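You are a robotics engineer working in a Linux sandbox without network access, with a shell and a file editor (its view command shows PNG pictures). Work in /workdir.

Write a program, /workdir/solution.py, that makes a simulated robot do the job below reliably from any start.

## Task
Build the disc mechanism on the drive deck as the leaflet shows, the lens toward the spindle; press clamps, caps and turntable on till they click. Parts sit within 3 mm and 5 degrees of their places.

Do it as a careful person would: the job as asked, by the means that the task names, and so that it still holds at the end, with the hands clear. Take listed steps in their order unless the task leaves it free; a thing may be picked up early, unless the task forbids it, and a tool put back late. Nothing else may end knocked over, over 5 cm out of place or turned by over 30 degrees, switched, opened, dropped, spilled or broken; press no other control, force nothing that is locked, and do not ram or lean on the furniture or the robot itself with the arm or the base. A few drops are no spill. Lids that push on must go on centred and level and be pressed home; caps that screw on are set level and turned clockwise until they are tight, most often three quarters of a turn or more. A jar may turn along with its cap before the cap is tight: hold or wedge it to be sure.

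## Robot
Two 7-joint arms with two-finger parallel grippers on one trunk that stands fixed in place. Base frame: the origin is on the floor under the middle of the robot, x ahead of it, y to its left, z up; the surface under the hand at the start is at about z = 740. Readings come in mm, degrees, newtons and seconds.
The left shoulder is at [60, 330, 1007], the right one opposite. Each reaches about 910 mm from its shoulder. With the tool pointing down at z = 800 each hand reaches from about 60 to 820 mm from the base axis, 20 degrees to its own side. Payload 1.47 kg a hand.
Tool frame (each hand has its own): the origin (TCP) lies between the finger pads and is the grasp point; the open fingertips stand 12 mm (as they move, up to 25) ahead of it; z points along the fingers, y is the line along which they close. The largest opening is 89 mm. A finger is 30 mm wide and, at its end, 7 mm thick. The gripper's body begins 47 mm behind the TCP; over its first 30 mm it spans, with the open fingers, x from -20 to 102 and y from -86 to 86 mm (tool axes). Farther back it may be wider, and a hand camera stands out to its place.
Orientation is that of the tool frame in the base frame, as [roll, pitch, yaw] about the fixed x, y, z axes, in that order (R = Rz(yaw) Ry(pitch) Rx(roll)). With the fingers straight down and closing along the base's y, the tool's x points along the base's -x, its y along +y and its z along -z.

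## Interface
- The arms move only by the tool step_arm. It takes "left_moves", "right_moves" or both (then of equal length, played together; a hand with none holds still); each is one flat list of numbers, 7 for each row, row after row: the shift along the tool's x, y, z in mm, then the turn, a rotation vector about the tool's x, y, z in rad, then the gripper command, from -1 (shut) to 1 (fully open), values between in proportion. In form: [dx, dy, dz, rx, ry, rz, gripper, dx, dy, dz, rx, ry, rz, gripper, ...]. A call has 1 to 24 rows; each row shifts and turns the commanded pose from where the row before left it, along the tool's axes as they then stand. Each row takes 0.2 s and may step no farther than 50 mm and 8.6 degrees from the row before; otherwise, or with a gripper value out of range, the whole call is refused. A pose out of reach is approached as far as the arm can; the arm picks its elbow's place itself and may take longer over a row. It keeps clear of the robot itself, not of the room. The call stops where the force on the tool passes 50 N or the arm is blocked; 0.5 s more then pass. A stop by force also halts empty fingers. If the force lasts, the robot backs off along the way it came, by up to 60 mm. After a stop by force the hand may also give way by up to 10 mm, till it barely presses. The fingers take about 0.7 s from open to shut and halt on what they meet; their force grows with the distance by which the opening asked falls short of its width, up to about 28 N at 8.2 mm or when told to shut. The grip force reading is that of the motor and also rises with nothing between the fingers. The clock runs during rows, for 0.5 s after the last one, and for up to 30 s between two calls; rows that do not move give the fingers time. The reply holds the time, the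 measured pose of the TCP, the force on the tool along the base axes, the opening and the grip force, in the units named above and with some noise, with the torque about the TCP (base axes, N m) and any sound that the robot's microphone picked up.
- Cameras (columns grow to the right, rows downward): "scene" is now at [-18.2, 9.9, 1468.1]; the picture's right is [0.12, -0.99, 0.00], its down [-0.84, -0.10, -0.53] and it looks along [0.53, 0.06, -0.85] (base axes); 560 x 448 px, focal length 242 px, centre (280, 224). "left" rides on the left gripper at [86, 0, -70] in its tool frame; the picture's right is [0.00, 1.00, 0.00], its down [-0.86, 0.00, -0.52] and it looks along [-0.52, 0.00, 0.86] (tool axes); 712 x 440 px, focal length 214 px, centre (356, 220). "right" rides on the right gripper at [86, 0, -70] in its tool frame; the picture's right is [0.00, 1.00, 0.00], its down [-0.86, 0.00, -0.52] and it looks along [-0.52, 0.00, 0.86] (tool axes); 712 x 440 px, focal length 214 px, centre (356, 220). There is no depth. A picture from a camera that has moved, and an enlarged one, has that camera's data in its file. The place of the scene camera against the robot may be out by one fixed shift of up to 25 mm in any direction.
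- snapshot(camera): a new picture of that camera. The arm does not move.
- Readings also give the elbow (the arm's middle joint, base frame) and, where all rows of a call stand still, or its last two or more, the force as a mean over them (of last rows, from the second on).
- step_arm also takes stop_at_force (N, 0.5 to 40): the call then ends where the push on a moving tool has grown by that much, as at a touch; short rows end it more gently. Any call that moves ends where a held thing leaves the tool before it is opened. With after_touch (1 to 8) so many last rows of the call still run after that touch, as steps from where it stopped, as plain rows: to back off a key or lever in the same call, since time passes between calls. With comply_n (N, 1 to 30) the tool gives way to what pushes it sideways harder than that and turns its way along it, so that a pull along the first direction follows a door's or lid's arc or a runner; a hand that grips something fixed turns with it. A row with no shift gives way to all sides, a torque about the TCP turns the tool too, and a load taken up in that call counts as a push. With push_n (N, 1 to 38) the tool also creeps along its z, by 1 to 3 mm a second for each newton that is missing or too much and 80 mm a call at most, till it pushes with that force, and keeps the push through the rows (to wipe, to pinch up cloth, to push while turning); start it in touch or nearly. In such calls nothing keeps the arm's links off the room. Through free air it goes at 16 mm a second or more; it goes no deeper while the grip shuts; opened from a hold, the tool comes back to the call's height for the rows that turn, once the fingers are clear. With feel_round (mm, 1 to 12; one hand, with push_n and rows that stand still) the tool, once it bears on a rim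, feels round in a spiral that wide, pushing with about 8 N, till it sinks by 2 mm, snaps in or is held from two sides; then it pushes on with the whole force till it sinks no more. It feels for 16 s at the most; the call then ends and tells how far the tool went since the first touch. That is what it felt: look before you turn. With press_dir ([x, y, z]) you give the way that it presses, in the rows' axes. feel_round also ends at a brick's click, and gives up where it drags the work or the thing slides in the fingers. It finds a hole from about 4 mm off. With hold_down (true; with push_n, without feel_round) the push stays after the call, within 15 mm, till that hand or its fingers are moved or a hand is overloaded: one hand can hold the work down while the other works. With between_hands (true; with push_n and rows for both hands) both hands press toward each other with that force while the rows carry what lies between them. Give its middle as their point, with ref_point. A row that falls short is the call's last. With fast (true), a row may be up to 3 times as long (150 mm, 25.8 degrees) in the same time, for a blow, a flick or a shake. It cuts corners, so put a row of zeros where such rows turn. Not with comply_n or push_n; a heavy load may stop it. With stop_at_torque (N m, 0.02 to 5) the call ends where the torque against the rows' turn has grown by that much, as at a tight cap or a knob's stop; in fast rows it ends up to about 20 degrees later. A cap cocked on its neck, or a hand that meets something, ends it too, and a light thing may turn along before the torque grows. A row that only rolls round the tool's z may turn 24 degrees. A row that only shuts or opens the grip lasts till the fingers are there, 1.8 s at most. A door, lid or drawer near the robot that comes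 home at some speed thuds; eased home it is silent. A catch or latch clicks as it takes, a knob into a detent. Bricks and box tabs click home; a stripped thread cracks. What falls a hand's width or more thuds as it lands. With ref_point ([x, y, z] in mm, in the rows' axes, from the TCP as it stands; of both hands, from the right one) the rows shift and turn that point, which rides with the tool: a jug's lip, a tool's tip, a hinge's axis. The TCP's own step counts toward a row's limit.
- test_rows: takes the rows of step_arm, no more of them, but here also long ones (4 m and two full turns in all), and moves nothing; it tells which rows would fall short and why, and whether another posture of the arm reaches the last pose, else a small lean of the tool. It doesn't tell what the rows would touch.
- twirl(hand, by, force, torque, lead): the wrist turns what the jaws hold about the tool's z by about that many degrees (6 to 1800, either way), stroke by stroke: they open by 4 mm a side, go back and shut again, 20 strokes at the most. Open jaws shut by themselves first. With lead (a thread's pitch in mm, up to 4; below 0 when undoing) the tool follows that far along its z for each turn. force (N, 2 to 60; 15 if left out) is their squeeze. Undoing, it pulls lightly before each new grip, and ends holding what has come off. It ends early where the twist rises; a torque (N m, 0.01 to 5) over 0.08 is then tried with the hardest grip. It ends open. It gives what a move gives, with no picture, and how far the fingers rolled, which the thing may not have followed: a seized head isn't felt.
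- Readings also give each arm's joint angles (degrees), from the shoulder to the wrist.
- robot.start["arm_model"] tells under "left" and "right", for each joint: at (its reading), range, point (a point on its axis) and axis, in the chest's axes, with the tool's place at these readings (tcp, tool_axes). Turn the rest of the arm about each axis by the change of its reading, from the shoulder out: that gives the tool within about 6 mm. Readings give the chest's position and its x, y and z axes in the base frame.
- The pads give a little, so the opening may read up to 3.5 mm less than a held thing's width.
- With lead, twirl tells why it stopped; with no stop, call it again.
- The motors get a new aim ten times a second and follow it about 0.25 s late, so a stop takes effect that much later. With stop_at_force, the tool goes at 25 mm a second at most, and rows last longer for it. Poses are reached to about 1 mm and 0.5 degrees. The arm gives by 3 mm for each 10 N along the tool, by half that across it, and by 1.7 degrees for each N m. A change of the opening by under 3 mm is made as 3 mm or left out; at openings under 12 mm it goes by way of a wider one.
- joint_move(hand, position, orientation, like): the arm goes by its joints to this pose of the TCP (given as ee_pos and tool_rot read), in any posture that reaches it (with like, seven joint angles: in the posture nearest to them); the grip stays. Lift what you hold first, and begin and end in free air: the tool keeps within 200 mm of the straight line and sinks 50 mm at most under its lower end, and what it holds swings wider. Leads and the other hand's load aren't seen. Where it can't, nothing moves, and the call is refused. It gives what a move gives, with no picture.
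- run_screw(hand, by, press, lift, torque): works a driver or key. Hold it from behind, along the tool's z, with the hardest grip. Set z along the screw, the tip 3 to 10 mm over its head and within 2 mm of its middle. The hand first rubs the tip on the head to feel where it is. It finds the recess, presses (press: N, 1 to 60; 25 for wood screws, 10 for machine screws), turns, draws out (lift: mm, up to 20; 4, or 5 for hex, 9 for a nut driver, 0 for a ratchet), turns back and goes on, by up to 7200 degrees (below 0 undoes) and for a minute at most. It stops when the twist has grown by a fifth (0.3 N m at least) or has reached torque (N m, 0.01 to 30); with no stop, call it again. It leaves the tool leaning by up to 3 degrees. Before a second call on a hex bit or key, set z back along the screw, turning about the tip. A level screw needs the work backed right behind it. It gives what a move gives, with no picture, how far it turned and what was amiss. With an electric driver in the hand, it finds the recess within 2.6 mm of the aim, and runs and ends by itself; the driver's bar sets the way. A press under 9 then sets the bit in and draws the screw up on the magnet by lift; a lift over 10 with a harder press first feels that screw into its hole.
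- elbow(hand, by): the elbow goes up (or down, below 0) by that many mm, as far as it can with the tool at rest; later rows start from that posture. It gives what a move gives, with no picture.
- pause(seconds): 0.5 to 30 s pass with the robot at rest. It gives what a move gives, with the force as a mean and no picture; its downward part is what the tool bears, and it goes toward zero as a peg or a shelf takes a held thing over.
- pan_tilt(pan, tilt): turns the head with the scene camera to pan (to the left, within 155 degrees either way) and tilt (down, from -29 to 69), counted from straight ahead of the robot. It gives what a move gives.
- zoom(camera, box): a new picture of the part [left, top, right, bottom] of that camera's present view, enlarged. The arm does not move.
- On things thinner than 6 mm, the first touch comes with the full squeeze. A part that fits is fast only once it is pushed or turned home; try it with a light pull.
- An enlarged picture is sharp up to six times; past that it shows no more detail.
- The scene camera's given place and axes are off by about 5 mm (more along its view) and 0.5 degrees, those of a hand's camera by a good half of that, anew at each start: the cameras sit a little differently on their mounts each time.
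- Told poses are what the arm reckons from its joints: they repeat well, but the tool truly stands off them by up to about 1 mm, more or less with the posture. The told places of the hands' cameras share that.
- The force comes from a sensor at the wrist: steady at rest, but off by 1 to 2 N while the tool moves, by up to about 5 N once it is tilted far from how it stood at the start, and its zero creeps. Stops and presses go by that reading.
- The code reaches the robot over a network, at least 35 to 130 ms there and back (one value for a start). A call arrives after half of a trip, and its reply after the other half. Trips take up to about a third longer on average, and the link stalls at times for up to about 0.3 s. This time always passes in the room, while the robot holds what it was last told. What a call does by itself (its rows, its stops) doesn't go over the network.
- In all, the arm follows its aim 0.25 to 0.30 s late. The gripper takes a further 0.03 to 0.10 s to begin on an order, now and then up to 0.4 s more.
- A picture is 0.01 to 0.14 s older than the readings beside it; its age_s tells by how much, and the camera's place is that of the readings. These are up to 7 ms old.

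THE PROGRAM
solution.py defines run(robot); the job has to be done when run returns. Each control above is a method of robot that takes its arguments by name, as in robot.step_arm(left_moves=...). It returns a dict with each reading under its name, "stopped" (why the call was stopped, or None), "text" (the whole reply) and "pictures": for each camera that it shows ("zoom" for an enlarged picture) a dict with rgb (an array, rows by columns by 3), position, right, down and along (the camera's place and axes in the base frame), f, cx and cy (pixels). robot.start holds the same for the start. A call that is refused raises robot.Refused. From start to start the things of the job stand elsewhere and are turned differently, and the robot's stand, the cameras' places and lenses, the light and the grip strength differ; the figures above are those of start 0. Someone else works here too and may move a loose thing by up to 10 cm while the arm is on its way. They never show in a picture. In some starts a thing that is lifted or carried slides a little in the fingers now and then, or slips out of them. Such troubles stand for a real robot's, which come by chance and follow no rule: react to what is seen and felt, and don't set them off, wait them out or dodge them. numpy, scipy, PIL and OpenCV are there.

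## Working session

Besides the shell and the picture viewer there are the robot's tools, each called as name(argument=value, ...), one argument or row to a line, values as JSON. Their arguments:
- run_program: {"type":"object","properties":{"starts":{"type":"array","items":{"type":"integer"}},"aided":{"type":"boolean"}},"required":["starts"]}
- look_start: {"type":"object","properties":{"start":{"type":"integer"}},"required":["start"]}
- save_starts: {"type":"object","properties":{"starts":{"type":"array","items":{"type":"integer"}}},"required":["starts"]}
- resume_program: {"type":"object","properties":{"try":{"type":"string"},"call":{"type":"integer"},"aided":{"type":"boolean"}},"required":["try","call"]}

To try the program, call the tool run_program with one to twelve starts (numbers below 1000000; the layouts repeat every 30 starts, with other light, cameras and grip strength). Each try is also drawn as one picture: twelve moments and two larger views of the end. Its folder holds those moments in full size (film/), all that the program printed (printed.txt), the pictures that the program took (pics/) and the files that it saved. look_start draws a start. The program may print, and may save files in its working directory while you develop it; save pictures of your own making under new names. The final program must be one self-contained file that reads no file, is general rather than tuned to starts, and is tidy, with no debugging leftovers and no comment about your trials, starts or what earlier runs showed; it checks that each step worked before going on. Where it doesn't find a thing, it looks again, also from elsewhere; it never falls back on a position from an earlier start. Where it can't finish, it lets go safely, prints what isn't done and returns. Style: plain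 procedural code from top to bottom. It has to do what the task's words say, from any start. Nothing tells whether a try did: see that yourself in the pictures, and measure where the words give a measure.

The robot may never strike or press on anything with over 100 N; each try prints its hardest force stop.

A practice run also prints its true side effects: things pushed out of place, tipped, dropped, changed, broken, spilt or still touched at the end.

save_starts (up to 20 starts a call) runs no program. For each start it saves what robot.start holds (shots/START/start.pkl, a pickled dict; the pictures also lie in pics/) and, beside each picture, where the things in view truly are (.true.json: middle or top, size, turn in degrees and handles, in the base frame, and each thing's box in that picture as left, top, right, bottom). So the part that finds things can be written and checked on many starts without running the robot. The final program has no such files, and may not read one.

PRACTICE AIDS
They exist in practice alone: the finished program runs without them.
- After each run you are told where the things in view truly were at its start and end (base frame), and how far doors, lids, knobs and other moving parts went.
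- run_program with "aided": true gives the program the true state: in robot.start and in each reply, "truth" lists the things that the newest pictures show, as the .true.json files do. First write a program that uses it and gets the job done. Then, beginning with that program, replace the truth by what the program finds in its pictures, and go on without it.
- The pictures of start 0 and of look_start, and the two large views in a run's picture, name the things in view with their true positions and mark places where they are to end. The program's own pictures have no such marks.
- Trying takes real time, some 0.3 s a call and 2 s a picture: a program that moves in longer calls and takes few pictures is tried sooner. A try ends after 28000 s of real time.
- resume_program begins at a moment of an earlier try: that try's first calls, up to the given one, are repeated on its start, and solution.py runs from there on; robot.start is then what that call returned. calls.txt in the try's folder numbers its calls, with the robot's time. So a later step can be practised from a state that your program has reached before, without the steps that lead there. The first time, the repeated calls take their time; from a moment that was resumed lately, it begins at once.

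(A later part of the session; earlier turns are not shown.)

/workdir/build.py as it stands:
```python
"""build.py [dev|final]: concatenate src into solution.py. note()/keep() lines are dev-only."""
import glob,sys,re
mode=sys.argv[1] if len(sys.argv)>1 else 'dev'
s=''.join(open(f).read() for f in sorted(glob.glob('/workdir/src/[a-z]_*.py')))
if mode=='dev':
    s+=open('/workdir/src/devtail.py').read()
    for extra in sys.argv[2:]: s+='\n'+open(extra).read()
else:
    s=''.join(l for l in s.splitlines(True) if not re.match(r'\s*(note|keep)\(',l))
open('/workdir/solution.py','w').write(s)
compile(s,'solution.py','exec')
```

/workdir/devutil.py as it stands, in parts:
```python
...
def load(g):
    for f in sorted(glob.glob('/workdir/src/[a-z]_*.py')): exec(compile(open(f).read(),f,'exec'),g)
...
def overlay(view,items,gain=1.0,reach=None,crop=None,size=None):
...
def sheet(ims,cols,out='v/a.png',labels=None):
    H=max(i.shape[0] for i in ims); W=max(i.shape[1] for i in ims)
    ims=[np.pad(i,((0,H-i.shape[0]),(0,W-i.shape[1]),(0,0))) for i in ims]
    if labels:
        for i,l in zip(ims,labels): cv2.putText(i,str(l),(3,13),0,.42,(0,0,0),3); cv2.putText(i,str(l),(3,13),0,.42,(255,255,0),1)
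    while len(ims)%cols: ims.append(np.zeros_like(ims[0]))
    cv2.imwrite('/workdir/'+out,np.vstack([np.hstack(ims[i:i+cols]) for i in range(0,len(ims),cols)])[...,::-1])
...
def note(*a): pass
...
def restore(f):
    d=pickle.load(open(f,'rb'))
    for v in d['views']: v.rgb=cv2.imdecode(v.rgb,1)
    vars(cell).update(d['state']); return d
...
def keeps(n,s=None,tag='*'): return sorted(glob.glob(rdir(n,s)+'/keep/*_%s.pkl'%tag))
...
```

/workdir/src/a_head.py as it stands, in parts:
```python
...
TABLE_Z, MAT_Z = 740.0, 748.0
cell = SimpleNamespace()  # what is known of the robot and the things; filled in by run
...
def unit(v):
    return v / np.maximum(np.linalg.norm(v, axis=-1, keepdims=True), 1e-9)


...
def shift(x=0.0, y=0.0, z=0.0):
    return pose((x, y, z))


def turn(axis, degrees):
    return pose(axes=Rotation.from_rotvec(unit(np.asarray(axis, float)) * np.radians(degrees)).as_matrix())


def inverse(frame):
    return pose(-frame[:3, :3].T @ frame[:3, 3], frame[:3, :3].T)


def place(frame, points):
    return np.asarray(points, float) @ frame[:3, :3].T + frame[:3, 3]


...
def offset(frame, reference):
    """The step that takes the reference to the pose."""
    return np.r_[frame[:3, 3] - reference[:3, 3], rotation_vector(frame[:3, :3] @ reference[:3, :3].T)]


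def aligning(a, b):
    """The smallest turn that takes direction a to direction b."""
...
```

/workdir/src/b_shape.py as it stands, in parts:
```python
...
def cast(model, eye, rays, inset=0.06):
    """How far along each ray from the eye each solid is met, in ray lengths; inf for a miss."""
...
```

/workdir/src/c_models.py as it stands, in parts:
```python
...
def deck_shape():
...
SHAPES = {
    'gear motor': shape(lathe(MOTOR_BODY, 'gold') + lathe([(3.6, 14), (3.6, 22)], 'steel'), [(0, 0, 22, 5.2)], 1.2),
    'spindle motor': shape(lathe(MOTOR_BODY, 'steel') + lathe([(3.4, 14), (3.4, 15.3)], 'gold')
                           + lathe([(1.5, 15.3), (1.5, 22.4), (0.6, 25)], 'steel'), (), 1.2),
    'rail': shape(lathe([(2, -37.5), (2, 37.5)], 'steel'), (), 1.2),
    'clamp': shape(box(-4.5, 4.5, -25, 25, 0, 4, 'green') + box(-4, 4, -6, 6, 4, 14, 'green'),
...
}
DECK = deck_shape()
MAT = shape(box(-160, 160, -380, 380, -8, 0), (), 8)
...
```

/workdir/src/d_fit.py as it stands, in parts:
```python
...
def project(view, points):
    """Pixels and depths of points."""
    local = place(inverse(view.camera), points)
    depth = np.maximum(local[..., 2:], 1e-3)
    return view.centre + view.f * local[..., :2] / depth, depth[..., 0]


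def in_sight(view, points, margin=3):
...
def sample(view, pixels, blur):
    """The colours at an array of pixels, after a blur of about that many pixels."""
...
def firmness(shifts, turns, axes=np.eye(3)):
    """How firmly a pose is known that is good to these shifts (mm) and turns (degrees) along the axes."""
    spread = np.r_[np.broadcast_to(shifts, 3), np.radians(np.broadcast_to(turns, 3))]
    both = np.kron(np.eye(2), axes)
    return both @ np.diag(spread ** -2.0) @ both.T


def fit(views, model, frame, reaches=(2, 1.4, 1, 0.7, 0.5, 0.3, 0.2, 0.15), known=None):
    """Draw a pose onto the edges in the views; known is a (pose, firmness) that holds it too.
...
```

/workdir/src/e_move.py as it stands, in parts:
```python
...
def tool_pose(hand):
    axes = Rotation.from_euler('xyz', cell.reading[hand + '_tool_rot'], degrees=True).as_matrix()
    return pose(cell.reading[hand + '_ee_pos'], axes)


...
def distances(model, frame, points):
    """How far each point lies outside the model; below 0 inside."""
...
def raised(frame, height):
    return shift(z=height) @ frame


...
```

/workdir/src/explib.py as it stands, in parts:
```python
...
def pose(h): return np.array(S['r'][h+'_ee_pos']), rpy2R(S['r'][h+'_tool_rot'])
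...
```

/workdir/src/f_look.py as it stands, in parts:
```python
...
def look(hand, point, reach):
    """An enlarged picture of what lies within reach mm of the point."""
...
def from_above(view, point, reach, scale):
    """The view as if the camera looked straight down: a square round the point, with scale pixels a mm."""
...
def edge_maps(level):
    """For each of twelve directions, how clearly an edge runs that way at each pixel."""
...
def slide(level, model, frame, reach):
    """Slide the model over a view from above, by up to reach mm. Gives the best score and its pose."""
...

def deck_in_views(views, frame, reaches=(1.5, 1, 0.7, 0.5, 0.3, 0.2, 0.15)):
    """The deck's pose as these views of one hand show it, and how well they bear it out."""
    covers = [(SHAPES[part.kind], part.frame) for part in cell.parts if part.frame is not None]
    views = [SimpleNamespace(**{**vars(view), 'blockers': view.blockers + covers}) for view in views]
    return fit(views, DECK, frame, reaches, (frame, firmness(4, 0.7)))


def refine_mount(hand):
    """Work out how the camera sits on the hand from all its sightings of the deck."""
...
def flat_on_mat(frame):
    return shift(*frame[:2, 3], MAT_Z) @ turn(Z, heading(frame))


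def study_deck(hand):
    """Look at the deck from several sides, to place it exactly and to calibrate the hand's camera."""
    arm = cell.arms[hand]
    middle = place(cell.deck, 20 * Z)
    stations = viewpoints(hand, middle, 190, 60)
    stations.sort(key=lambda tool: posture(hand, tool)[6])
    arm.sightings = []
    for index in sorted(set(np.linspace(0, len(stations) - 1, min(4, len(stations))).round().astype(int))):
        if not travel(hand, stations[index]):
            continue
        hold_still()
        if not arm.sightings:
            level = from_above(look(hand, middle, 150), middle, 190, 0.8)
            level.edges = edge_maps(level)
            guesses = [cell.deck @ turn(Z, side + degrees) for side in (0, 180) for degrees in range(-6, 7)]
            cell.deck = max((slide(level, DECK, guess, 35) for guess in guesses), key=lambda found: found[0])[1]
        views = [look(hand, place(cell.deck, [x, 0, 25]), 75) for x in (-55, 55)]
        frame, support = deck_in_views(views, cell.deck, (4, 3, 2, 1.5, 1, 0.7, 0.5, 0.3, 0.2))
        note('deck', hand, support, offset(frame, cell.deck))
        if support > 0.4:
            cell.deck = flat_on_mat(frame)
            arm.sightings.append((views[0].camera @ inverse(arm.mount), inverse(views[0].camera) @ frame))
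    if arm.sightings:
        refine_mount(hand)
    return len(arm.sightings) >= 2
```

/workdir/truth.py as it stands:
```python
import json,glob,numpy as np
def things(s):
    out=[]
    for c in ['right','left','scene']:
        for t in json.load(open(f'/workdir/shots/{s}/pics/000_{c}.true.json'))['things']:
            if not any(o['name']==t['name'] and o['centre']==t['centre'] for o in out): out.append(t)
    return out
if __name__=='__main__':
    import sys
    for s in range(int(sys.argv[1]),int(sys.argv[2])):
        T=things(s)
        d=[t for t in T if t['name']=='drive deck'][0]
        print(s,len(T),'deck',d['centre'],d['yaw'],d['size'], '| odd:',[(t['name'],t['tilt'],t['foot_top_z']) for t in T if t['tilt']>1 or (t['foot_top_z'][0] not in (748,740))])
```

```bash
cd /workdir && python3 - <<'E'
p='src/f_look.py'; s=open(p).read()
a=s.index("        if not arm.sightings:\n            level")
s=s[:a]+'''        level = from_above(look(hand, middle, 150), middle, 190, 0.8)
        level.edges = edge_maps(level)
        turns = range(-1, 2) if arm.sightings else [*range(-6, 7), *range(174, 187)]
        guesses = [raised(cell.deck @ turn(Z, degrees), z) for degrees in turns for z in range(-9, 10, 3)]
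        rough = max((slide(level, DECK, guess, 30) for guess in guesses), key=lambda found: found[0])[1]
        frame, support = deck_in_views([look(hand, place(rough, [x, 0, 25]), 75) for x in (-55, 55)], rough)
        note('deck', hand, support, offset(frame, cell.deck), offset(frame, rough))
        if support > 0.5:
            cell.deck = flat_on_mat(frame)
            camera = tool_pose(hand) @ arm.camera
            arm.sightings.append((camera @ inverse(arm.mount), inverse(camera) @ frame))
            refine_mount(hand)
    return len(arm.sightings) >= 2


'''
s=s.replace("""        frame, support = deck_in_views([look(hand, place(rough, [x, 0, 25]), 75) for x in (-55, 55)], rough)""","""        views = [look(hand, place(rough, [x, 0, 25]), 75) for x in (-55, 55)]
        frame, support = deck_in_views(views, rough)""")
s=s.replace("""            camera = tool_pose(hand) @ arm.camera
            arm.sightings.append((camera @ inverse(arm.mount), inverse(camera) @ frame))""","""            arm.sightings.append((views[0].camera @ inverse(arm.mount), inverse(views[0].camera) @ frame))""")
s=s.replace("reaches=(1.5, 1, 0.7, 0.5, 0.3, 0.2, 0.15)):\n    \"\"\"The deck's","reaches=(2, 1.5, 1, 0.7, 0.5, 0.3, 0.2, 0.15)):\n    \"\"\"The deck's")
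open(p,'w').write(s)
E
python3 build.py dev; python3 truth.py 0 20 | sed 's/deck.*odd://' | cut -c1-230
```

```text
0 16  [('green rail clamp', 90, [748.0, 757.0]), ('green rail clamp', 90, [748.0, 757.0]), ('black turntable', 24, [738.0, 766.0])]
1 16  [('steel guide rail', 8, [740.0, 754.0]), ('green rail clamp', 90, [748.0, 757.0]), ('green rail clamp', 90, [748.0, 757.0])]
2 16  [('gold gear motor', 35, [737.0, 774.0]), ('white gear', 18, [739.0, 767.0]), ('green rail clamp', 90, [748.0, 757.0]), ('green rail clamp', 90, [748.0, 757.0]), ('black turntable', 33, [737.0, 770.0])]
3 16  [('gold gear motor', 30, [737.0, 773.0]), ('green rail clamp', 90, [748.0, 757.0]), ('green rail clamp', 90, [748.0, 757.0])]
4 16  [('green rail clamp', 90, [748.0, 757.0]), ('green rail clamp', 90, [748.0, 757.0])]
5 16  [('silver spindle motor', 32, [739.0, 773.0]), ('green rail clamp', 90, [748.0, 757.0]), ('green rail clamp', 90, [740.0, 749.0])]
6 16  [('green rail clamp', 90, [748.0, 757.0]), ('green rail clamp', 90, [748.0, 757.0])]
7 16  [('large cream gear', 12, [738.0, 769.0]), ('small blue gear', 25, [738.0, 766.0]), ('laser pickup', 26, [739.0, 774.0]), ('green rail clamp', 90, [748.0, 757.0]), ('green rail clamp', 90, [748.0, 757.0])]
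8 16  [('gold gear motor', 25, [737.0, 772.0]), ('red gear cap', 180, [740.0, 752.0]), ('green rail clamp', 90, [748.0, 757.0]), ('green rail clamp', 90, [748.0, 757.0])]
9 16  [('green rail clamp', 90, [748.0, 757.0]), ('green rail clamp', 90, [748.0, 757.0])]
10 16  [('green rail clamp', 90, [740.0, 749.0]), ('green rail clamp', 69, [740.0, 762.0])]
11 16  [('large cream gear', 10, [740.0, 765.0]), ('green rail clamp', 90, [748.0, 757.0]), ('green rail clamp', 90, [748.0, 757.0]), ('black turntable', 25, [738.0, 767.0])]
12 16  [('steel guide rail', 11, [748.0, 765.0]), ('green rail clamp', 90, [748.0, 757.0]), ('green rail clamp', 90, [748.0, 757.0])]
13 16  [('orange gear', 19, [738.0, 767.0]), ('green rail clamp', 90, [748.0, 757.0]), ('green rail clamp', 122, [737.0, 760.0])]
14 16  [('gold gear motor', 25, [738.0, 771.0]), ('large cream gear', 10, [738.0, 766.0]), ('small blue gear', 34, [738.0, 769.0]), ('green rail clamp', 90, [748.0, 757.0]), ('green rail clamp', 90, [748.0, 757.0])]
15 16  [('silver spindle motor', 24, [739.0, 773.0]), ('gold gear motor', 32, [739.0, 771.0]), ('green rail clamp', 90, [748.0, 757.0]), ('green rail clamp', 90, [748.0, 757.0])]
16 16  [('steel guide rail', 22, [739.0, 745.0]), ('green rail clamp', 90, [748.0, 757.0]), ('green rail clamp', 90, [748.0, 757.0])]
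17 16  [('steel guide rail', 17, [748.0, 765.0]), ('green rail clamp', 90, [748.0, 757.0]), ('green rail clamp', 90, [748.0, 757.0])]
18 16  [('gold gear motor', 90, [735.0, 769.0]), ('laser pickup', 22, [736.0, 776.0]), ('green rail clamp', 90, [748.0, 757.0]), ('green rail clamp', 90, [748.0, 757.0])]
19 16  [('green rail clamp', 90, [748.0, 757.0]), ('green rail clamp', 90, [748.0, 757.0])]
```

run_program(
  starts=[7,8,10,11,13,15,16,17,18],
)

```text
start 7: the program ran to its end; ended at 87 s after 76 calls; force stops 0; side effects: none; picture: runs/012_start7/film.png
truly, at the start (base frame, mm): drive deck middle [526.0, 37.0, 777.0], turned 96.0 degrees; silver spindle motor middle [390.0, -243.0, 760.0], turned 45.0 degrees; gold gear motor middle [508.0, -320.0, 759.0], turned -170.0 degrees; gold gear motor middle [471.0, -169.0, 759.0], turned -163.0 degrees; large cream gear middle [392.0, 436.0, 753.0], turned -31.0 degrees; white gear middle [503.0, 268.0, 755.0], turned 90.0 degrees; orange gear middle [396.0, 300.0, 755.0], turned -51.0 degrees; small blue gear middle [321.0, 110.0, 752.0], turned -21.0 degrees; steel guide rail middle [381.0, -81.0, 750.0], turned 121.0 degrees; steel guide rail middle [644.0, -285.0, 750.0], turned 96.0 degrees; laser pickup middle [422.0, -340.0, 756.0], turned -71.0 degrees; red gear cap middle [560.0, 368.0, 754.0], turned -123.0 degrees; red gear cap middle [447.0, 273.0, 754.0], turned -180.0 degrees; green rail clamp middle [561.0, -242.0, 752.0], turned -39.0 degrees; green rail clamp middle [364.0, -137.0, 752.0], turned -28.0 degrees; black turntable middle [322.0, 351.0, 755.0], turned 167.0 degrees
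truly, at the end (base frame, mm): drive deck middle [526.0, 37.0, 777.0], turned 96.0 degrees; silver spindle motor middle [390.0, -243.0, 760.0], turned 45.0 degrees; gold gear motor middle [508.0, -320.0, 759.0], turned -170.0 degrees; gold gear motor middle [471.0, -169.0, 759.0], turned -163.0 degrees; large cream gear middle [392.0, 436.0, 753.0], turned -31.0 degrees; white gear middle [503.0, 268.0, 755.0], turned 90.0 degrees; orange gear middle [396.0, 300.0, 755.0], turned -51.0 degrees; small blue gear middle [321.0, 110.0, 752.0], turned -21.0 degrees; steel guide rail middle [381.0, -81.0, 750.0], turned 121.0 degrees; steel guide rail middle [644.0, -285.0, 750.0], turned 96.0 degrees; laser pickup middle [422.0, -340.0, 756.0], turned -71.0 degrees; red gear cap middle [560.0, 368.0, 754.0], turned -123.0 degrees; red gear cap middle [447.0, 273.0, 754.0], turned -180.0 degrees; green rail clamp middle [561.0, -242.0, 752.0], turned -39.0 degrees; green rail clamp middle [364.0, -137.0, 752.0], turned -28.0 degrees; black turntable middle [322.0, 351.0, 755.0], turned 167.0 degrees

start 8: the program ran to its end; ended at 82 s after 76 calls; force stops 0; side effects: none; picture: runs/012_start8/film.png
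truly, at the start (base frame, mm): drive deck middle [436.0, 138.0, 777.0], turned 85.0 degrees; silver spindle motor middle [289.0, -298.0, 760.0], turned 7.0 degrees; gold gear motor middle [256.0, 60.0, 755.0], turned 48.0 degrees; gold gear motor middle [264.0, -253.0, 759.0], turned 164.0 degrees; large cream gear middle [365.0, 393.0, 755.0], turned 83.0 degrees; white gear middle [466.0, 410.0, 755.0], turned 59.0 degrees; orange gear middle [337.0, 336.0, 755.0], turned 84.0 degrees; small blue gear middle [504.0, 333.0, 755.0], turned 69.0 degrees; steel guide rail middle [330.0, -150.0, 750.0], turned 9.0 degrees; steel guide rail middle [520.0, -312.0, 750.0], turned -68.0 degrees; laser pickup middle [422.0, -286.0, 757.0], turned -38.0 degrees; red gear cap middle [247.0, 235.0, 746.0], turned -52.0 degrees; red gear cap middle [539.0, 413.0, 754.0], turned -142.0 degrees; green rail clamp middle [265.0, -104.0, 752.0], turned -5.0 degrees; green rail clamp middle [332.0, -18.0, 752.0], turned 95.0 degrees; black turntable middle [295.0, 444.0, 755.0], turned -55.0 degrees
truly, at the end (base frame, mm): drive deck middle [436.0, 138.0, 777.0], turned 85.0 degrees; silver spindle motor middle [289.0, -298.0, 760.0], turned 7.0 degrees; gold gear motor middle [256.0, 60.0, 755.0], turned 48.0 degrees; gold gear motor middle [264.0, -253.0, 759.0], turned 164.0 degrees; large cream gear middle [365.0, 393.0, 755.0], turned 83.0 degrees; white gear middle [466.0, 410.0, 755.0], turned 59.0 degrees; orange gear middle [337.0, 336.0, 755.0], turned 84.0 degrees; small blue gear middle [504.0, 333.0, 755.0], turned 69.0 degrees; steel guide rail middle [330.0, -150.0, 750.0], turned 9.0 degrees; steel guide rail middle [520.0, -312.0, 750.0], turned -68.0 degrees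; laser pickup middle [422.0, -286.0, 757.0], turned -38.0 degrees; red gear cap middle [247.0, 235.0, 746.0], turned -52.0 degrees; red gear cap middle [539.0, 413.0, 754.0], turned -142.0 degrees; green rail clamp middle [265.0, -104.0, 752.0], turned -5.0 degrees; green rail clamp middle [332.0, -18.0, 752.0], turned 95.0 degrees; black turntable middle [295.0, 444.0, 755.0], turned -55.0 degrees

start 10: the program ran to its end; ended at 90 s after 76 calls; force stops 0; side effects: none; picture: runs/012_start10/film.png
truly, at the start (base frame, mm): drive deck middle [466.0, -49.0, 777.0], turned 49.0 degrees; silver spindle motor middle [419.0, -273.0, 760.0], turned 73.0 degrees; gold gear motor middle [370.0, -267.0, 759.0], turned 116.0 degrees; gold gear motor middle [335.0, -339.0, 759.0], turned 156.0 degrees; large cream gear middle [506.0, 267.0, 755.0], turned 156.0 degrees; white gear middle [562.0, 387.0, 747.0], turned 108.0 degrees; orange gear middle [562.0, 188.0, 755.0], turned -128.0 degrees; small blue gear middle [397.0, 315.0, 755.0], turned -175.0 degrees; steel guide rail middle [344.0, -391.0, 750.0], turned 13.0 degrees; steel guide rail middle [653.0, -34.0, 742.0], turned -96.0 degrees; laser pickup middle [468.0, -373.0, 757.0], turned -39.0 degrees; red gear cap middle [617.0, 282.0, 754.0], turned -145.0 degrees; red gear cap middle [511.0, 372.0, 746.0], turned 178.0 degrees; green rail clamp middle [285.0, -232.0, 744.0], turned -11.0 degrees; green rail clamp middle [310.0, -78.0, 751.0], turned 173.0 degrees; black turntable middle [392.0, 245.0, 755.0], turned 64.0 degrees
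truly, at the end (base frame, mm): drive deck middle [466.0, -49.0, 777.0], turned 49.0 degrees; silver spindle motor middle [419.0, -273.0, 760.0], turned 73.0 degrees; gold gear motor middle [370.0, -267.0, 759.0], turned 116.0 degrees; gold gear motor middle [335.0, -339.0, 759.0], turned 156.0 degrees; large cream gear middle [506.0, 267.0, 755.0], turned 156.0 degrees; white gear middle [562.0, 387.0, 747.0], turned 108.0 degrees; orange gear middle [562.0, 188.0, 755.0], turned -128.0 degrees; small blue gear middle [397.0, 315.0, 755.0], turned -175.0 degrees; steel guide rail middle [344.0, -391.0, 750.0], turned 13.0 degrees; steel guide rail middle [653.0, -34.0, 742.0], turned -96.0 degrees; laser pickup middle [468.0, -373.0, 757.0], turned -39.0 degrees; red gear cap middle [617.0, 282.0, 754.0], turned -145.0 degrees; red gear cap middle [511.0, 372.0, 746.0], turned 178.0 degrees; green rail clamp middle [285.0, -232.0, 744.0], turned -11.0 degrees; green rail clamp middle [310.0, -78.0, 751.0], turned 173.0 degrees; black turntable middle [392.0, 245.0, 755.0], turned 64.0 degrees

start 11: the program ran to its end; ended at 88 s after 76 calls; force stops 0; side effects: none; picture: runs/012_start11/film.png
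truly, at the start (base frame, mm): drive deck middle [623.0, -14.0, 777.0], turned -26.0 degrees; silver spindle motor middle [589.0, -278.0, 760.0], turned -51.0 degrees; gold gear motor middle [465.0, -164.0, 759.0], turned -121.0 degrees; gold gear motor middle [446.0, -422.0, 759.0], turned 36.0 degrees; large cream gear middle [488.0, 332.0, 752.0], turned 175.0 degrees; white gear middle [675.0, 279.0, 755.0], turned 73.0 degrees; orange gear middle [500.0, 206.0, 755.0], turned -48.0 degrees; small blue gear middle [543.0, 276.0, 755.0], turned 135.0 degrees; steel guide rail middle [494.0, -184.0, 750.0], turned 88.0 degrees; steel guide rail middle [665.0, -332.0, 750.0], turned -123.0 degrees; laser pickup middle [445.0, -293.0, 757.0], turned -141.0 degrees; red gear cap middle [598.0, 228.0, 754.0], turned -78.0 degrees; red gear cap middle [588.0, 377.0, 746.0], turned -42.0 degrees; green rail clamp middle [636.0, -169.0, 752.0], turned -162.0 degrees; green rail clamp middle [576.0, -417.0, 752.0], turned -74.0 degrees; black turntable middle [442.0, 205.0, 752.0], turned 36.0 degrees
truly, at the end (base frame, mm): drive deck middle [623.0, -14.0, 777.0], turned -26.0 degrees; silver spindle motor middle [589.0, -278.0, 760.0], turned -51.0 degrees; gold gear motor middle [465.0, -164.0, 759.0], turned -121.0 degrees; gold gear motor middle [446.0, -422.0, 759.0], turned 36.0 degrees; large cream gear middle [488.0, 332.0, 752.0], turned 175.0 degrees; white gear middle [675.0, 279.0, 755.0], turned 73.0 degrees; orange gear middle [500.0, 206.0, 755.0], turned -48.0 degrees; small blue gear middle [543.0, 276.0, 755.0], turned 135.0 degrees; steel guide rail middle [494.0, -184.0, 750.0], turned 88.0 degrees; steel guide rail middle [665.0, -332.0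, 750.0], turned -123.0 degrees; laser pickup middle [445.0, -293.0, 757.0], turned -141.0 degrees; red gear cap middle [598.0, 228.0, 754.0], turned -78.0 degrees; red gear cap middle [588.0, 377.0, 746.0], turned -42.0 degrees; green rail clamp middle [636.0, -169.0, 752.0], turned -162.0 degrees; green rail clamp middle [576.0, -417.0, 752.0], turned -74.0 degrees; black turntable middle [442.0, 205.0, 752.0], turned 36.0 degrees

start 13: the program ran to its end; ended at 84 s after 76 calls; force stops 0; side effects: none; picture: runs/012_start13/film.png
truly, at the start (base frame, mm): drive deck middle [545.0, -86.0, 777.0], turned 157.0 degrees; silver spindle motor middle [420.0, -281.0, 760.0], turned 169.0 degrees; gold gear motor middle [450.0, -337.0, 759.0], turned -50.0 degrees; gold gear motor middle [427.0, -237.0, 759.0], turned 103.0 degrees; large cream gear middle [596.0, 42.0, 755.0], turned 142.0 degrees; white gear middle [599.0, 179.0, 755.0], turned 69.0 degrees; orange gear middle [392.0, 193.0, 752.0], turned -163.0 degrees; small blue gear middle [477.0, 272.0, 755.0], turned -164.0 degrees; steel guide rail middle [357.0, -471.0, 750.0], turned 119.0 degrees; steel guide rail middle [547.0, -356.0, 750.0], turned 105.0 degrees; laser pickup middle [366.0, -210.0, 757.0], turned -126.0 degrees; red gear cap middle [447.0, 337.0, 746.0], turned 48.0 degrees; red gear cap middle [554.0, 132.0, 754.0], turned -112.0 degrees; green rail clamp middle [262.0, -403.0, 752.0], turned 136.0 degrees; green rail clamp middle [303.0, -157.0, 749.0], turned 165.0 degrees; black turntable middle [673.0, 168.0, 755.0], turned 125.0 degrees
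truly, at the end (base frame, mm): drive deck middle [545.0, -86.0, 777.0], turned 157.0 degrees; silver spindle motor middle [420.0, -281.0, 760.0], turned 169.0 degrees; gold gear motor middle [450.0, -337.0, 759.0], turned -50.0 degrees; gold gear motor middle [427.0, -237.0, 759.0], turned 103.0 degrees; large cream gear middle [596.0, 42.0, 755.0], turned 142.0 degrees; white gear middle [599.0, 179.0, 755.0], turned 69.0 degrees; orange gear middle [392.0, 193.0, 752.0], turned -163.0 degrees; small blue gear middle [477.0, 272.0, 755.0], turned -164.0 degrees; steel guide rail middle [357.0, -471.0, 750.0], turned 119.0 degrees; steel guide rail middle [547.0, -356.0, 750.0], turned 105.0 degrees; laser pickup middle [366.0, -210.0, 757.0], turned -126.0 degrees; red gear cap middle [447.0, 337.0, 746.0], turned 48.0 degrees; red gear cap middle [554.0, 132.0, 754.0], turned -112.0 degrees; green rail clamp middle [262.0, -403.0, 752.0], turned 136.0 degrees; green rail clamp middle [303.0, -157.0, 749.0], turned 165.0 degrees; black turntable middle [673.0, 168.0, 755.0], turned 125.0 degrees

start 15: the program ran to its end; ended at 89 s after 76 calls; force stops 0; side effects: none; picture: runs/012_start15/film.png
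truly, at the start (base frame, mm): drive deck middle [583.0, -28.0, 777.0], turned 16.0 degrees; silver spindle motor middle [316.0, 67.0, 756.0], turned -1.0 degrees; gold gear motor middle [627.0, -348.0, 755.0], turned 14.0 degrees; gold gear motor middle [564.0, -243.0, 759.0], turned 47.0 degrees; large cream gear middle [418.0, -87.0, 755.0], turned 63.0 degrees; white gear middle [292.0, 299.0, 755.0], turned 14.0 degrees; orange gear middle [384.0, 441.0, 747.0], turned -82.0 degrees; small blue gear middle [496.0, 231.0, 755.0], turned 5.0 degrees; steel guide rail middle [620.0, -178.0, 750.0], turned 165.0 degrees; steel guide rail middle [722.0, -245.0, 750.0], turned -104.0 degrees; laser pickup middle [636.0, -279.0, 757.0], turned -168.0 degrees; red gear cap middle [471.0, 351.0, 754.0], turned -170.0 degrees; red gear cap middle [490.0, 399.0, 754.0], turned -63.0 degrees; green rail clamp middle [490.0, -220.0, 752.0], turned 69.0 degrees; green rail clamp middle [431.0, -266.0, 752.0], turned -108.0 degrees; black turntable middle [316.0, 184.0, 755.0], turned -160.0 degrees
truly, at the end (base frame, mm): drive deck middle [583.0, -28.0, 777.0], turned 16.0 degrees; silver spindle motor middle [316.0, 67.0, 756.0], turned -1.0 degrees; gold gear motor middle [627.0, -348.0, 755.0], turned 14.0 degrees; gold gear motor middle [564.0, -243.0, 759.0], turned 47.0 degrees; large cream gear middle [418.0, -87.0, 755.0], turned 63.0 degrees; white gear middle [292.0, 299.0, 755.0], turned 14.0 degrees; orange gear middle [384.0, 441.0, 747.0], turned -82.0 degrees; small blue gear middle [496.0, 231.0, 755.0], turned 5.0 degrees; steel guide rail middle [620.0, -178.0, 750.0], turned 165.0 degrees; steel guide rail middle [722.0, -245.0, 750.0], turned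 -104.0 degrees; laser pickup middle [636.0, -279.0, 757.0], turned -168.0 degrees; red gear cap middle [471.0, 351.0, 754.0], turned -170.0 degrees; red gear cap middle [490.0, 399.0, 754.0], turned -63.0 degrees; green rail clamp middle [490.0, -220.0, 752.0], turned 69.0 degrees; green rail clamp middle [431.0, -266.0, 752.0], turned -108.0 degrees; black turntable middle [316.0, 184.0, 755.0], turned -160.0 degrees

start 16: the program ran to its end; ended at 91 s after 77 calls; force stops 0; side effects: none; picture: runs/012_start16/film.png
truly, at the start (base frame, mm): drive deck middle [424.0, -32.0, 777.0], turned -156.0 degrees; silver spindle motor middle [379.0, -399.0, 760.0], turned -57.0 degrees; gold gear motor middle [426.0, -263.0, 759.0], turned -178.0 degrees; gold gear motor middle [515.0, -257.0, 759.0], turned 102.0 degrees; large cream gear middle [528.0, 255.0, 755.0], turned -153.0 degrees; white gear middle [284.0, 261.0, 755.0], turned -4.0 degrees; orange gear middle [419.0, 395.0, 747.0], turned -19.0 degrees; small blue gear middle [343.0, 346.0, 747.0], turned 24.0 degrees; steel guide rail middle [535.0, -450.0, 742.0], turned -134.0 degrees; steel guide rail middle [660.0, -256.0, 750.0], turned 124.0 degrees; laser pickup middle [594.0, -361.0, 757.0], turned 85.0 degrees; red gear cap middle [342.0, 114.0, 754.0], turned 112.0 degrees; red gear cap middle [338.0, 301.0, 754.0], turned 178.0 degrees; green rail clamp middle [554.0, -151.0, 752.0], turned -79.0 degrees; green rail clamp middle [441.0, -422.0, 752.0], turned 83.0 degrees; black turntable middle [424.0, 144.0, 755.0], turned 162.0 degrees
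truly, at the end (base frame, mm): drive deck middle [424.0, -32.0, 777.0], turned -156.0 degrees; silver spindle motor middle [379.0, -399.0, 760.0], turned -57.0 degrees; gold gear motor middle [426.0, -263.0, 759.0], turned -178.0 degrees; gold gear motor middle [515.0, -257.0, 759.0], turned 102.0 degrees; large cream gear middle [528.0, 255.0, 755.0], turned -153.0 degrees; white gear middle [284.0, 261.0, 755.0], turned -4.0 degrees; orange gear middle [419.0, 395.0, 747.0], turned -19.0 degrees; small blue gear middle [343.0, 346.0, 747.0], turned 24.0 degrees; steel guide rail middle [535.0, -450.0, 742.0], turned -134.0 degrees; steel guide rail middle [660.0, -256.0, 750.0], turned 124.0 degrees; laser pickup middle [594.0, -361.0, 757.0], turned 85.0 degrees; red gear cap middle [342.0, 114.0, 754.0], turned 112.0 degrees; red gear cap middle [338.0, 301.0, 754.0], turned 178.0 degrees; green rail clamp middle [554.0, -151.0, 752.0], turned -79.0 degrees; green rail clamp middle [441.0, -422.0, 752.0], turned 83.0 degrees; black turntable middle [424.0, 144.0, 755.0], turned 162.0 degrees

start 17: the program ran to its end; ended at 89 s after 76 calls; force stops 0; side effects: none; picture: runs/012_start17/film.png
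truly, at the start (base frame, mm): drive deck middle [584.0, -41.0, 777.0], turned -168.0 degrees; silver spindle motor middle [489.0, -228.0, 760.0], turned 34.0 degrees; gold gear motor middle [463.0, -324.0, 759.0], turned 61.0 degrees; gold gear motor middle [584.0, -291.0, 759.0], turned -164.0 degrees; large cream gear middle [578.0, 160.0, 755.0], turned -171.0 degrees; white gear middle [436.0, 312.0, 755.0], turned -115.0 degrees; orange gear middle [433.0, 238.0, 755.0], turned 61.0 degrees; small blue gear middle [587.0, 395.0, 747.0], turned -3.0 degrees; steel guide rail middle [638.0, -210.0, 756.0], turned -72.0 degrees; steel guide rail middle [696.0, -307.0, 750.0], turned -153.0 degrees; laser pickup middle [558.0, -216.0, 757.0], turned -172.0 degrees; red gear cap middle [588.0, 259.0, 754.0], turned 107.0 degrees; red gear cap middle [552.0, 266.0, 754.0], turned -158.0 degrees; green rail clamp middle [466.0, -420.0, 752.0], turned 138.0 degrees; green rail clamp middle [436.0, -171.0, 752.0], turned 170.0 degrees; black turntable middle [657.0, 286.0, 755.0], turned -45.0 degrees
truly, at the end (base frame, mm): drive deck middle [584.0, -41.0, 777.0], turned -168.0 degrees; silver spindle motor middle [489.0, -228.0, 760.0], turned 34.0 degrees; gold gear motor middle [463.0, -324.0, 759.0], turned 61.0 degrees; gold gear motor middle [584.0, -291.0, 759.0], turned -164.0 degrees; large cream gear middle [578.0, 160.0, 755.0], turned -171.0 degrees; white gear middle [436.0, 312.0, 755.0], turned -115.0 degrees; orange gear middle [433.0, 238.0, 755.0], turned 61.0 degrees; small blue gear middle [587.0, 395.0, 747.0], turned -3.0 degrees; steel guide rail middle [638.0, -210.0, 756.0], turned -72.0 degrees; steel guide rail middle [696.0, -307.0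, 750.0], turned -153.0 degrees; laser pickup middle [558.0, -216.0, 757.0], turned -172.0 degrees; red gear cap middle [588.0, 259.0, 754.0], turned 107.0 degrees; red gear cap middle [552.0, 266.0, 754.0], turned -158.0 degrees; green rail clamp middle [466.0, -420.0, 752.0], turned 138.0 degrees; green rail clamp middle [436.0, -171.0, 752.0], turned 170.0 degrees; black turntable middle [657.0, 286.0, 755.0], turned -45.0 degrees

start 18: the program ran to its end; ended at 82 s after 76 calls; force stops 0; side effects: none; picture: runs/012_start18/film.png
truly, at the start (base frame, mm): drive deck middle [569.0, -58.0, 777.0], turned 79.0 degrees; silver spindle motor middle [462.0, -352.0, 760.0], turned -153.0 degrees; gold gear motor middle [468.0, -438.0, 752.0], turned 167.0 degrees; gold gear motor middle [409.0, -329.0, 759.0], turned 26.0 degrees; large cream gear middle [677.0, 122.0, 755.0], turned -99.0 degrees; white gear middle [568.0, 129.0, 755.0], turned 85.0 degrees; orange gear middle [496.0, 238.0, 755.0], turned -73.0 degrees; small blue gear middle [542.0, 378.0, 747.0], turned -25.0 degrees; steel guide rail middle [596.0, -372.0, 750.0], turned -68.0 degrees; steel guide rail middle [714.0, -235.0, 750.0], turned -126.0 degrees; laser pickup middle [520.0, -436.0, 756.0], turned 12.0 degrees; red gear cap middle [787.0, 211.0, 754.0], turned -119.0 degrees; red gear cap middle [524.0, 330.0, 754.0], turned 78.0 degrees; green rail clamp middle [652.0, -186.0, 752.0], turned 179.0 degrees; green rail clamp middle [549.0, -348.0, 752.0], turned 170.0 degrees; black turntable middle [632.0, 190.0, 755.0], turned -114.0 degrees
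truly, at the end (base frame, mm): drive deck middle [569.0, -58.0, 777.0], turned 79.0 degrees; silver spindle motor middle [462.0, -352.0, 760.0], turned -153.0 degrees; gold gear motor middle [468.0, -438.0, 752.0], turned 167.0 degrees; gold gear motor middle [409.0, -329.0, 759.0], turned 26.0 degrees; large cream gear middle [677.0, 122.0, 755.0], turned -99.0 degrees; white gear middle [568.0, 129.0, 755.0], turned 85.0 degrees; orange gear middle [496.0, 238.0, 755.0], turned -73.0 degrees; small blue gear middle [542.0, 378.0, 747.0], turned -25.0 degrees; steel guide rail middle [596.0, -372.0, 750.0], turned -68.0 degrees; steel guide rail middle [714.0, -235.0, 750.0], turned -126.0 degrees; laser pickup middle [520.0, -436.0, 756.0], turned 12.0 degrees; red gear cap middle [787.0, 211.0, 754.0], turned -119.0 degrees; red gear cap middle [524.0, 330.0, 754.0], turned 78.0 degrees; green rail clamp middle [652.0, -186.0, 752.0], turned 179.0 degrees; green rail clamp middle [549.0, -348.0, 752.0], turned 170.0 degrees; black turntable middle [632.0, 190.0, 755.0], turned -114.0 degrees
```

```bash
cd /workdir; for d in runs/012*; do echo $d $(grep -c '!' $d/log.txt) $(grep deck $d/log.txt | awk '{print $5}' ) $(grep -c False $d/log.txt); done; grep -h '!' runs/012*/log.txt | head
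```

```text
runs/012_start10 0 0.77 0.78 0.80 0.78 0.78 0.80 0.80 0.79 0
runs/012_start11 0 0.75 0.76 0.72 0.70 0.75 0.77 0.72 0.78 0
runs/012_start13 0 0.73 0.66 0.68 0.69 0.73 0.72 0.74 0.77 0
runs/012_start15 0 0.76 0.76 0.72 0.79 0.69 0.73 0.65 0.69 0
runs/012_start16 0 0.78 0.79 0.73 0.73 0.75 0.73 0.73 0.76 0
runs/012_start17 0 0.72 0.74 0.70 0.73 0.74 0.72 0.68 0.72 0
runs/012_start18 0 0.76 0.76 0.75 0.74 0.72 0.74 0.66 0.72 0
runs/012_start7 0 0.68 0.67 0.66 0.66 0.79 0.78 0.77 0.81 0
runs/012_start8 0 0.80 0.82 0.83 0.80 0.73 0.74 0.74 0.75 0
```

```bash
cd /workdir && cat > src/g_find.py <<'E'
# ---------------------------------------------------------------- finding the parts

def painted_points(model, eye, count=14):
    """Points all over what the eye sees of the model, and the paint at each."""
    axes = aligning(Z, unit(model.middle - eye))[:3, :3]
    local = (model.edges[:, :3] - eye) @ axes
    slopes = local[:, :2] / local[:, 2:]
    spread = np.linalg.eigh(np.cov(slopes.T))[1]
    ticks = [np.linspace(a, b, count + 2)[1:-1] for a, b in zip((slopes @ spread).min(0), (slopes @ spread).max(0))]
    rays = np.c_[np.stack(np.meshgrid(*ticks), -1).reshape(-1, 2) @ spread.T, np.ones(count ** 2)] @ axes.T
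    hits = cast(model, eye, rays)
    met = np.isfinite(hits.min(1))
    return eye + rays[met] * hits.min(1)[met, None], model.paints[hits.argmin(1)[met]]


def set_on(model, frame, position, height):
    """The pose, turned as the frame is, with the model's middle over the position and its foot at this height."""
    turned = pose(axes=frame[:3, :3])
    return shift(*(position - place(turned, model.middle))[:2], height - place(turned, model.edges[:, :3])[:, 2].min()) @ turned


def resting_poses(kind, position, reach, rare):
    """The poses in which such a part may lie near the position: flat, or tipped over the mat's edge."""
    model = SHAPES[kind]
    local = place(inverse(cell.mat), position)
    beyond = np.abs(local[:2]) - MAT.high[:2]
    grounds = [(np.eye(4), height) for height, there in ((MAT_Z, beyond.max() < reach), (TABLE_Z, beyond.max() > -reach)) if there]
    for axis in (0, 1):
        if abs(beyond[axis] - model.radius / 2) < reach + model.radius and kind != 'rail':
            hinge = np.cross(Z, np.sign(local[axis]) * cell.mat[:3, axis])
            grounds += [(turn(hinge, degrees), TABLE_Z) for degrees in (12, 22, 33)]
    poses = []
    for attitude, yaws in (LIES[kind] + RARELY_LIES[kind] if rare else LIES[kind]):
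        for degrees in yaws:
            poses += [set_on(model, tip @ turn(Z, degrees) @ attitude, position, height) for tip, height in grounds]
    return poses


E
python3 - <<'E'
p='/workdir/src/c_models.py'; s=open(p).read()
s=s.replace("DECK = deck_shape()","""UPRIGHT, UPSIDE_DOWN, ALL_ROUND = (np.eye(4), [0]), (turn(X, 180), [0]), range(0, 360, 15)
LIES = {kind: [UPRIGHT] for kind in SHAPES} | {  # attitudes, each with the yaws that differ
    'rail': [(turn(Y, 90), range(0, 180, 3))], 'clamp': [(turn(Y, 90), range(0, 360, 8))],
    'pickup': [(np.eye(4), range(0, 360, 8))], 'cap': [UPRIGHT, UPSIDE_DOWN]}
RARELY_LIES = {
    'gear motor': [(turn(Y, 90), ALL_ROUND), (turn(Y, 128), ALL_ROUND), UPSIDE_DOWN],
    'spindle motor': [(turn(Y, 90), ALL_ROUND), (turn(Y, 134), ALL_ROUND)],
    'rail': [(turn(Y, 90 - slope), range(0, 360, 3)) for slope in (7, 12)],
    'clamp': [(turn(Y, degrees), range(0, 180, 8)) for degrees in (0, 180)],
    'pickup': [(turn(Y, degrees), range(0, 360, 10)) for degrees in (90, 180, 270)],
    'cream gear': [UPSIDE_DOWN, (turn(Y, 154), ALL_ROUND)], 'white gear': [UPSIDE_DOWN, (turn(Y, 143), ALL_ROUND)],
    'orange gear': [UPSIDE_DOWN, (turn(Y, 134), ALL_ROUND)], 'blue gear': [UPSIDE_DOWN, (turn(Y, 124), ALL_ROUND)],
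    'cap': [(turn(Y, 90), ALL_ROUND)], 'turntable': [UPSIDE_DOWN, (turn(Y, 123), ALL_ROUND)]}
DECK = deck_shape()""")
open(p,'w').write(s)
E
cat >> devutil.py <<'E'
KIND={'silver spindle motor':'spindle motor','gold gear motor':'gear motor','large cream gear':'cream gear','white gear':'white gear','orange gear':'orange gear','small blue gear':'blue gear','steel guide rail':'rail','laser pickup':'pickup','red gear cap':'cap','green rail clamp':'clamp','black turntable':'turntable'}
from truth import things as true_things
TILES={2:11,**{s:12 for s in (7,8,10,11,13,15,16,17,18)}}
def tiles(s,n=None):
    vs=[]
    for f in keeps(n or TILES[s],s,'tile'): vs+=restore(f)['views']
    return vs
E
cat > t7.py <<'E'
from devutil import *
ims=[];labs=[];data=[]
for s in TILES:
    vs=tiles(s)
    for t in true_things(s):
        if t['name'] not in KIND: continue
        k=KIND[t['name']]; m=SHAPES[k]; c=np.array(t['centre'])
        ok=[v for v in vs if in_sight(v,c+m.radius*np.array([X,-X,Y,-Y])).all()]
        if not ok: print('unseen',s,k,place(inverse(cell.mat),c)); continue
        v=min(ok,key=lambda v:np.linalg.norm(v.camera[:3,3]-c))
        L=from_above(v,c,m.radius+25,1.0); L.edges=edge_maps(L)
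        sc,f=max((slide(L,m,g,6) for g in resting_poses(k,c,3,t['tilt']>40 and k!='clamp')),key=lambda r:r[0])
        f2,q=fit([v],m,f,(1.4,1,.7,.5,.3),(f,firmness(1.5,4)))
        P,pa=painted_points(m,place(inverse(f2),v.camera[:3,3]))
        col=sample(v,project(v,place(f2,P))[0][None],1)[0]
        data.append((s,k,sc,q,f2,pa,col,cell.arms[v.hand].white))
        ims.append(overlay(v,[(m,f2)],crop=1.3,size=90) if 0 else overlay(SimpleNamespace(**vars(v)),[(m,f2)],crop=1.3,size=90)); labs.append('%.2f %.2f'%(sc,q))
pickle.dump(data,open('v/paint.pkl','wb'))
sheet(ims,15,labels=labs)
E
export OMP_NUM_THREADS=1 OPENBLAS_NUM_THREADS=1; time python3 t7.py
```

```text
real	0m9.785s
user	0m7.989s
sys	0m0.132s
```

View /workdir/v/a.png

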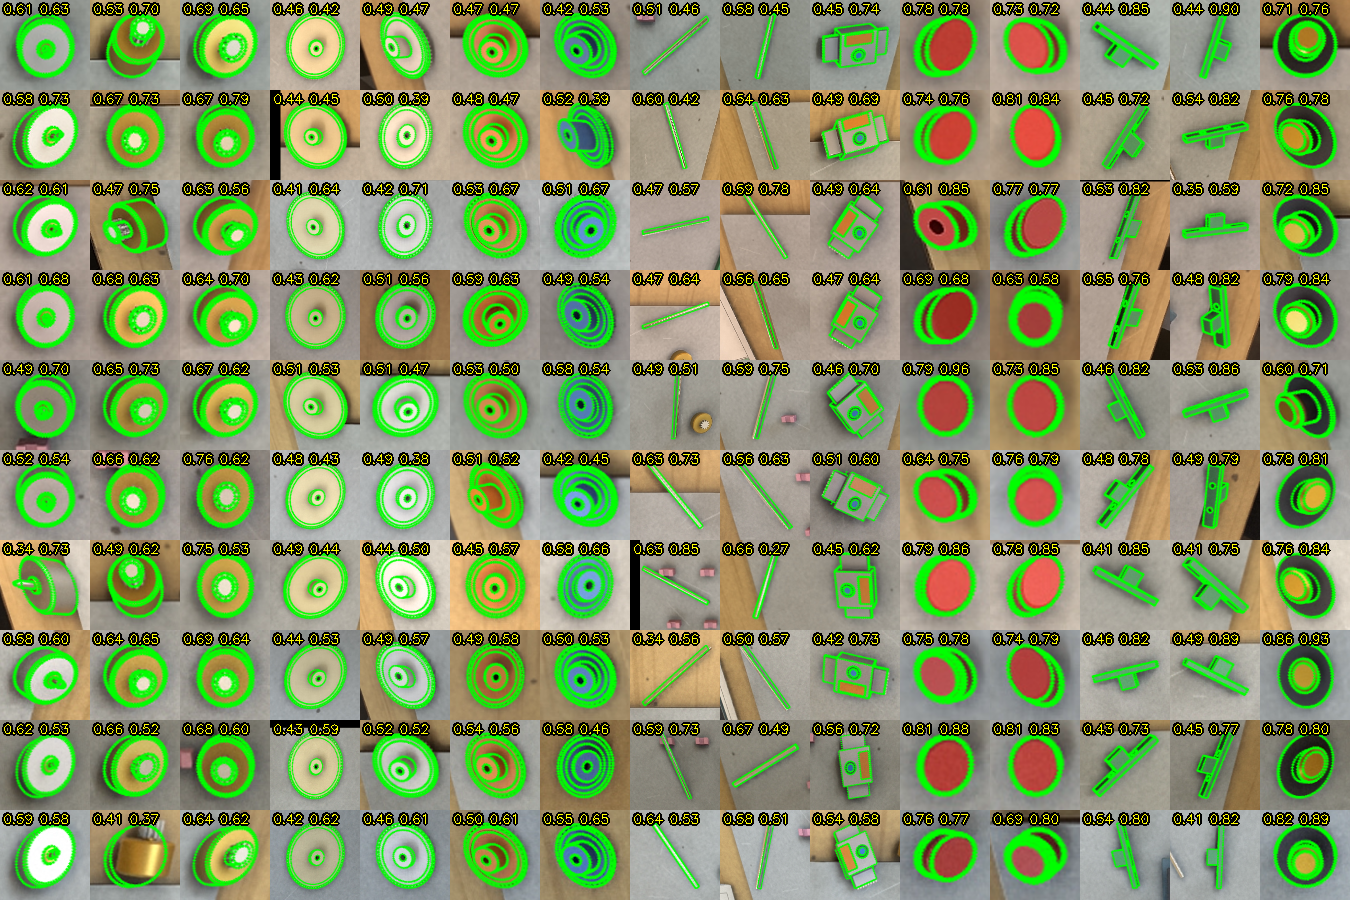

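```bash
cd /workdir && cat > t6.py <<'E'
from devutil import *
import collections
np.set_printoptions(precision=2,suppress=True)
data=pickle.load(open('v/paint.pkl','rb'))
def feat(col,white):
    l=np.log((col+8)/(white+8)); return np.stack([l[...,0]-l[...,1],l[...,1]-l[...,2],l.max(-1)],-1)
D=collections.defaultdict(list); M=collections.defaultdict(list)
for s,k,sc,q,f,pa,col,w in data:
    for p in set(pa): D[(p,k)].append(feat(col[pa==p],w)); M[(p,k)].append(np.median(feat(col[pa==p],w),0))
for key in sorted(D):
    a=np.vstack(D[key]); m=np.array(M[key]); print(key[0],key[1],len(a),np.median(a,0),'p10',np.percentile(a,10,0),'p90',np.percentile(a,90,0),'| medians',m.min(0),m.max(0))
W=[];G=[]
for s in TILES:
    for v in tiles(s):
        for pts,out in ((np.mgrid[-150:150:10,-370:370:10,0:1].reshape(3,-1).T,G),(np.vstack([np.mgrid[-150:150:10,390:450:10,-8:-7].reshape(3,-1).T,np.mgrid[-150:150:10,-450:-390:10,-8:-7].reshape(3,-1).T,np.mgrid[-190:-165:8,-400:400:10,-8:-7].reshape(3,-1).T]),W)):
            P=place(cell.mat,pts); P=P[in_sight(v,P)&(distances(DECK,cell.deck,P)>30)]
            if len(P): out.append(feat(sample(v,project(v,P)[0][None],1)[0],cell.arms[v.hand].white))
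for n,a in (('wood',W),('mat',G)):
    a=np.vstack(a); print(n,np.median(a,0),np.percentile(a,5,0),np.percentile(a,95,0))
E
python3 t6.py
```

```text
black pickup 74 [-0.07 -0.18 -0.58] p10 [-0.26 -0.34 -0.78] p90 [ 0.03 -0.03 -0.27] | medians [-0.18 -0.28 -0.79] [ 0.01 -0.06 -0.44]
black turntable 1218 [ 0.02 -0.03 -0.95] p10 [-0.01 -0.06 -1.37] p90 [ 0.18  0.23 -0.62] | medians [-0.01 -0.06 -1.3 ] [ 0.06  0.01 -0.71]
blue blue gear 1446 [-0.32 -0.4  -0.04] p10 [-0.39 -0.45 -0.46] p90 [-0.24 -0.34  0.17] | medians [-0.4  -0.44 -0.21] [-0.25 -0.35  0.09]
blue pickup 45 [-0.44 -0.45  0.07] p10 [-0.57 -0.5  -0.11] p90 [-0.33 -0.39  0.17] | medians [-0.58 -0.49 -0.03] [-0.35 -0.4   0.19]
cream cream gear 1586 [0.07 0.19 0.24] p10 [0.06 0.17 0.12] p90 [0.08 0.21 0.33] | medians [0.05 0.17 0.18] [0.07 0.2  0.34]
gold gear motor 3082 [ 0.19  0.59 -0.02] p10 [ 0.1   0.25 -0.4 ] p90 [0.25 0.71 0.27] | medians [ 0.12  0.49 -0.29] [0.26 0.69 0.35]
gold spindle motor 88 [0.17 0.41 0.01] p10 [ 0.06  0.15 -0.19] p90 [0.24 0.66 0.27] | medians [ 0.06  0.31 -0.25] [0.24 0.58 0.26]
gold turntable 486 [0.26 0.93 0.03] p10 [ 0.16  0.64 -0.3 ] p90 [0.34 1.08 0.29] | medians [ 0.05  0.56 -0.12] [0.34 1.11 0.35]
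green clamp 2225 [-0.46  0.3  -0.14] p10 [-0.52  0.24 -0.78] p90 [-0.35  0.35 -0.01] | medians [-0.51  0.25 -0.55] [-0.43  0.35  0.04]
orange orange gear 1516 [0.46 0.5  0.13] p10 [ 0.38  0.33 -0.13] p90 [0.55 0.84 0.25] | medians [0.39 0.34 0.06] [0.53 0.86 0.21]
orange pickup 278 [0.41 0.6  0.15] p10 [0.31 0.3  0.04] p90 [0.45 0.83 0.2 ] | medians [0.32 0.29 0.06] [0.46 0.88 0.2 ]
red cap 3477 [0.85 0.05 0.08] p10 [ 0.59  0.01 -0.35] p90 [0.97 0.13 0.19] | medians [ 0.75 -0.   -0.03] [1.01 0.14 0.23]
steel gear motor 360 [0.04 0.06 0.26] p10 [ 0.02  0.04 -0.23] p90 [0.09 0.16 0.37] | medians [ 0.02  0.04 -0.05] [0.05 0.09 0.41]
steel pickup 1373 [ 0.02 -0.01 -0.08] p10 [-0.   -0.04 -0.47] p90 [0.06 0.04 0.06] | medians [ 0.01 -0.04 -0.19] [0.05 0.03 0.03]
steel rail 3920 [ 0.04  0.02 -0.07] p10 [-0.01 -0.02 -0.32] p90 [0.15 0.26 0.17] | medians [-0.02 -0.03 -0.36] [0.18 0.31 0.21]
steel spindle motor 1626 [0.02 0.01 0.07] p10 [-0.01 -0.04 -0.43] p90 [0.08 0.11 0.36] | medians [-0.02 -0.04 -0.26] [0.1  0.11 0.41]
white white gear 1540 [ 0.01 -0.    0.23] p10 [ 0.   -0.02  0.03] p90 [0.03 0.01 0.33] | medians [-0.01 -0.02  0.08] [0.03 0.01 0.35]
wood [0.18 0.33 0.09] [ 0.13  0.22 -0.12] [0.21 0.38 0.25]
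mat [0.   0.   0.01] [-0.01 -0.02 -0.17] [0.02 0.04 0.15]
```

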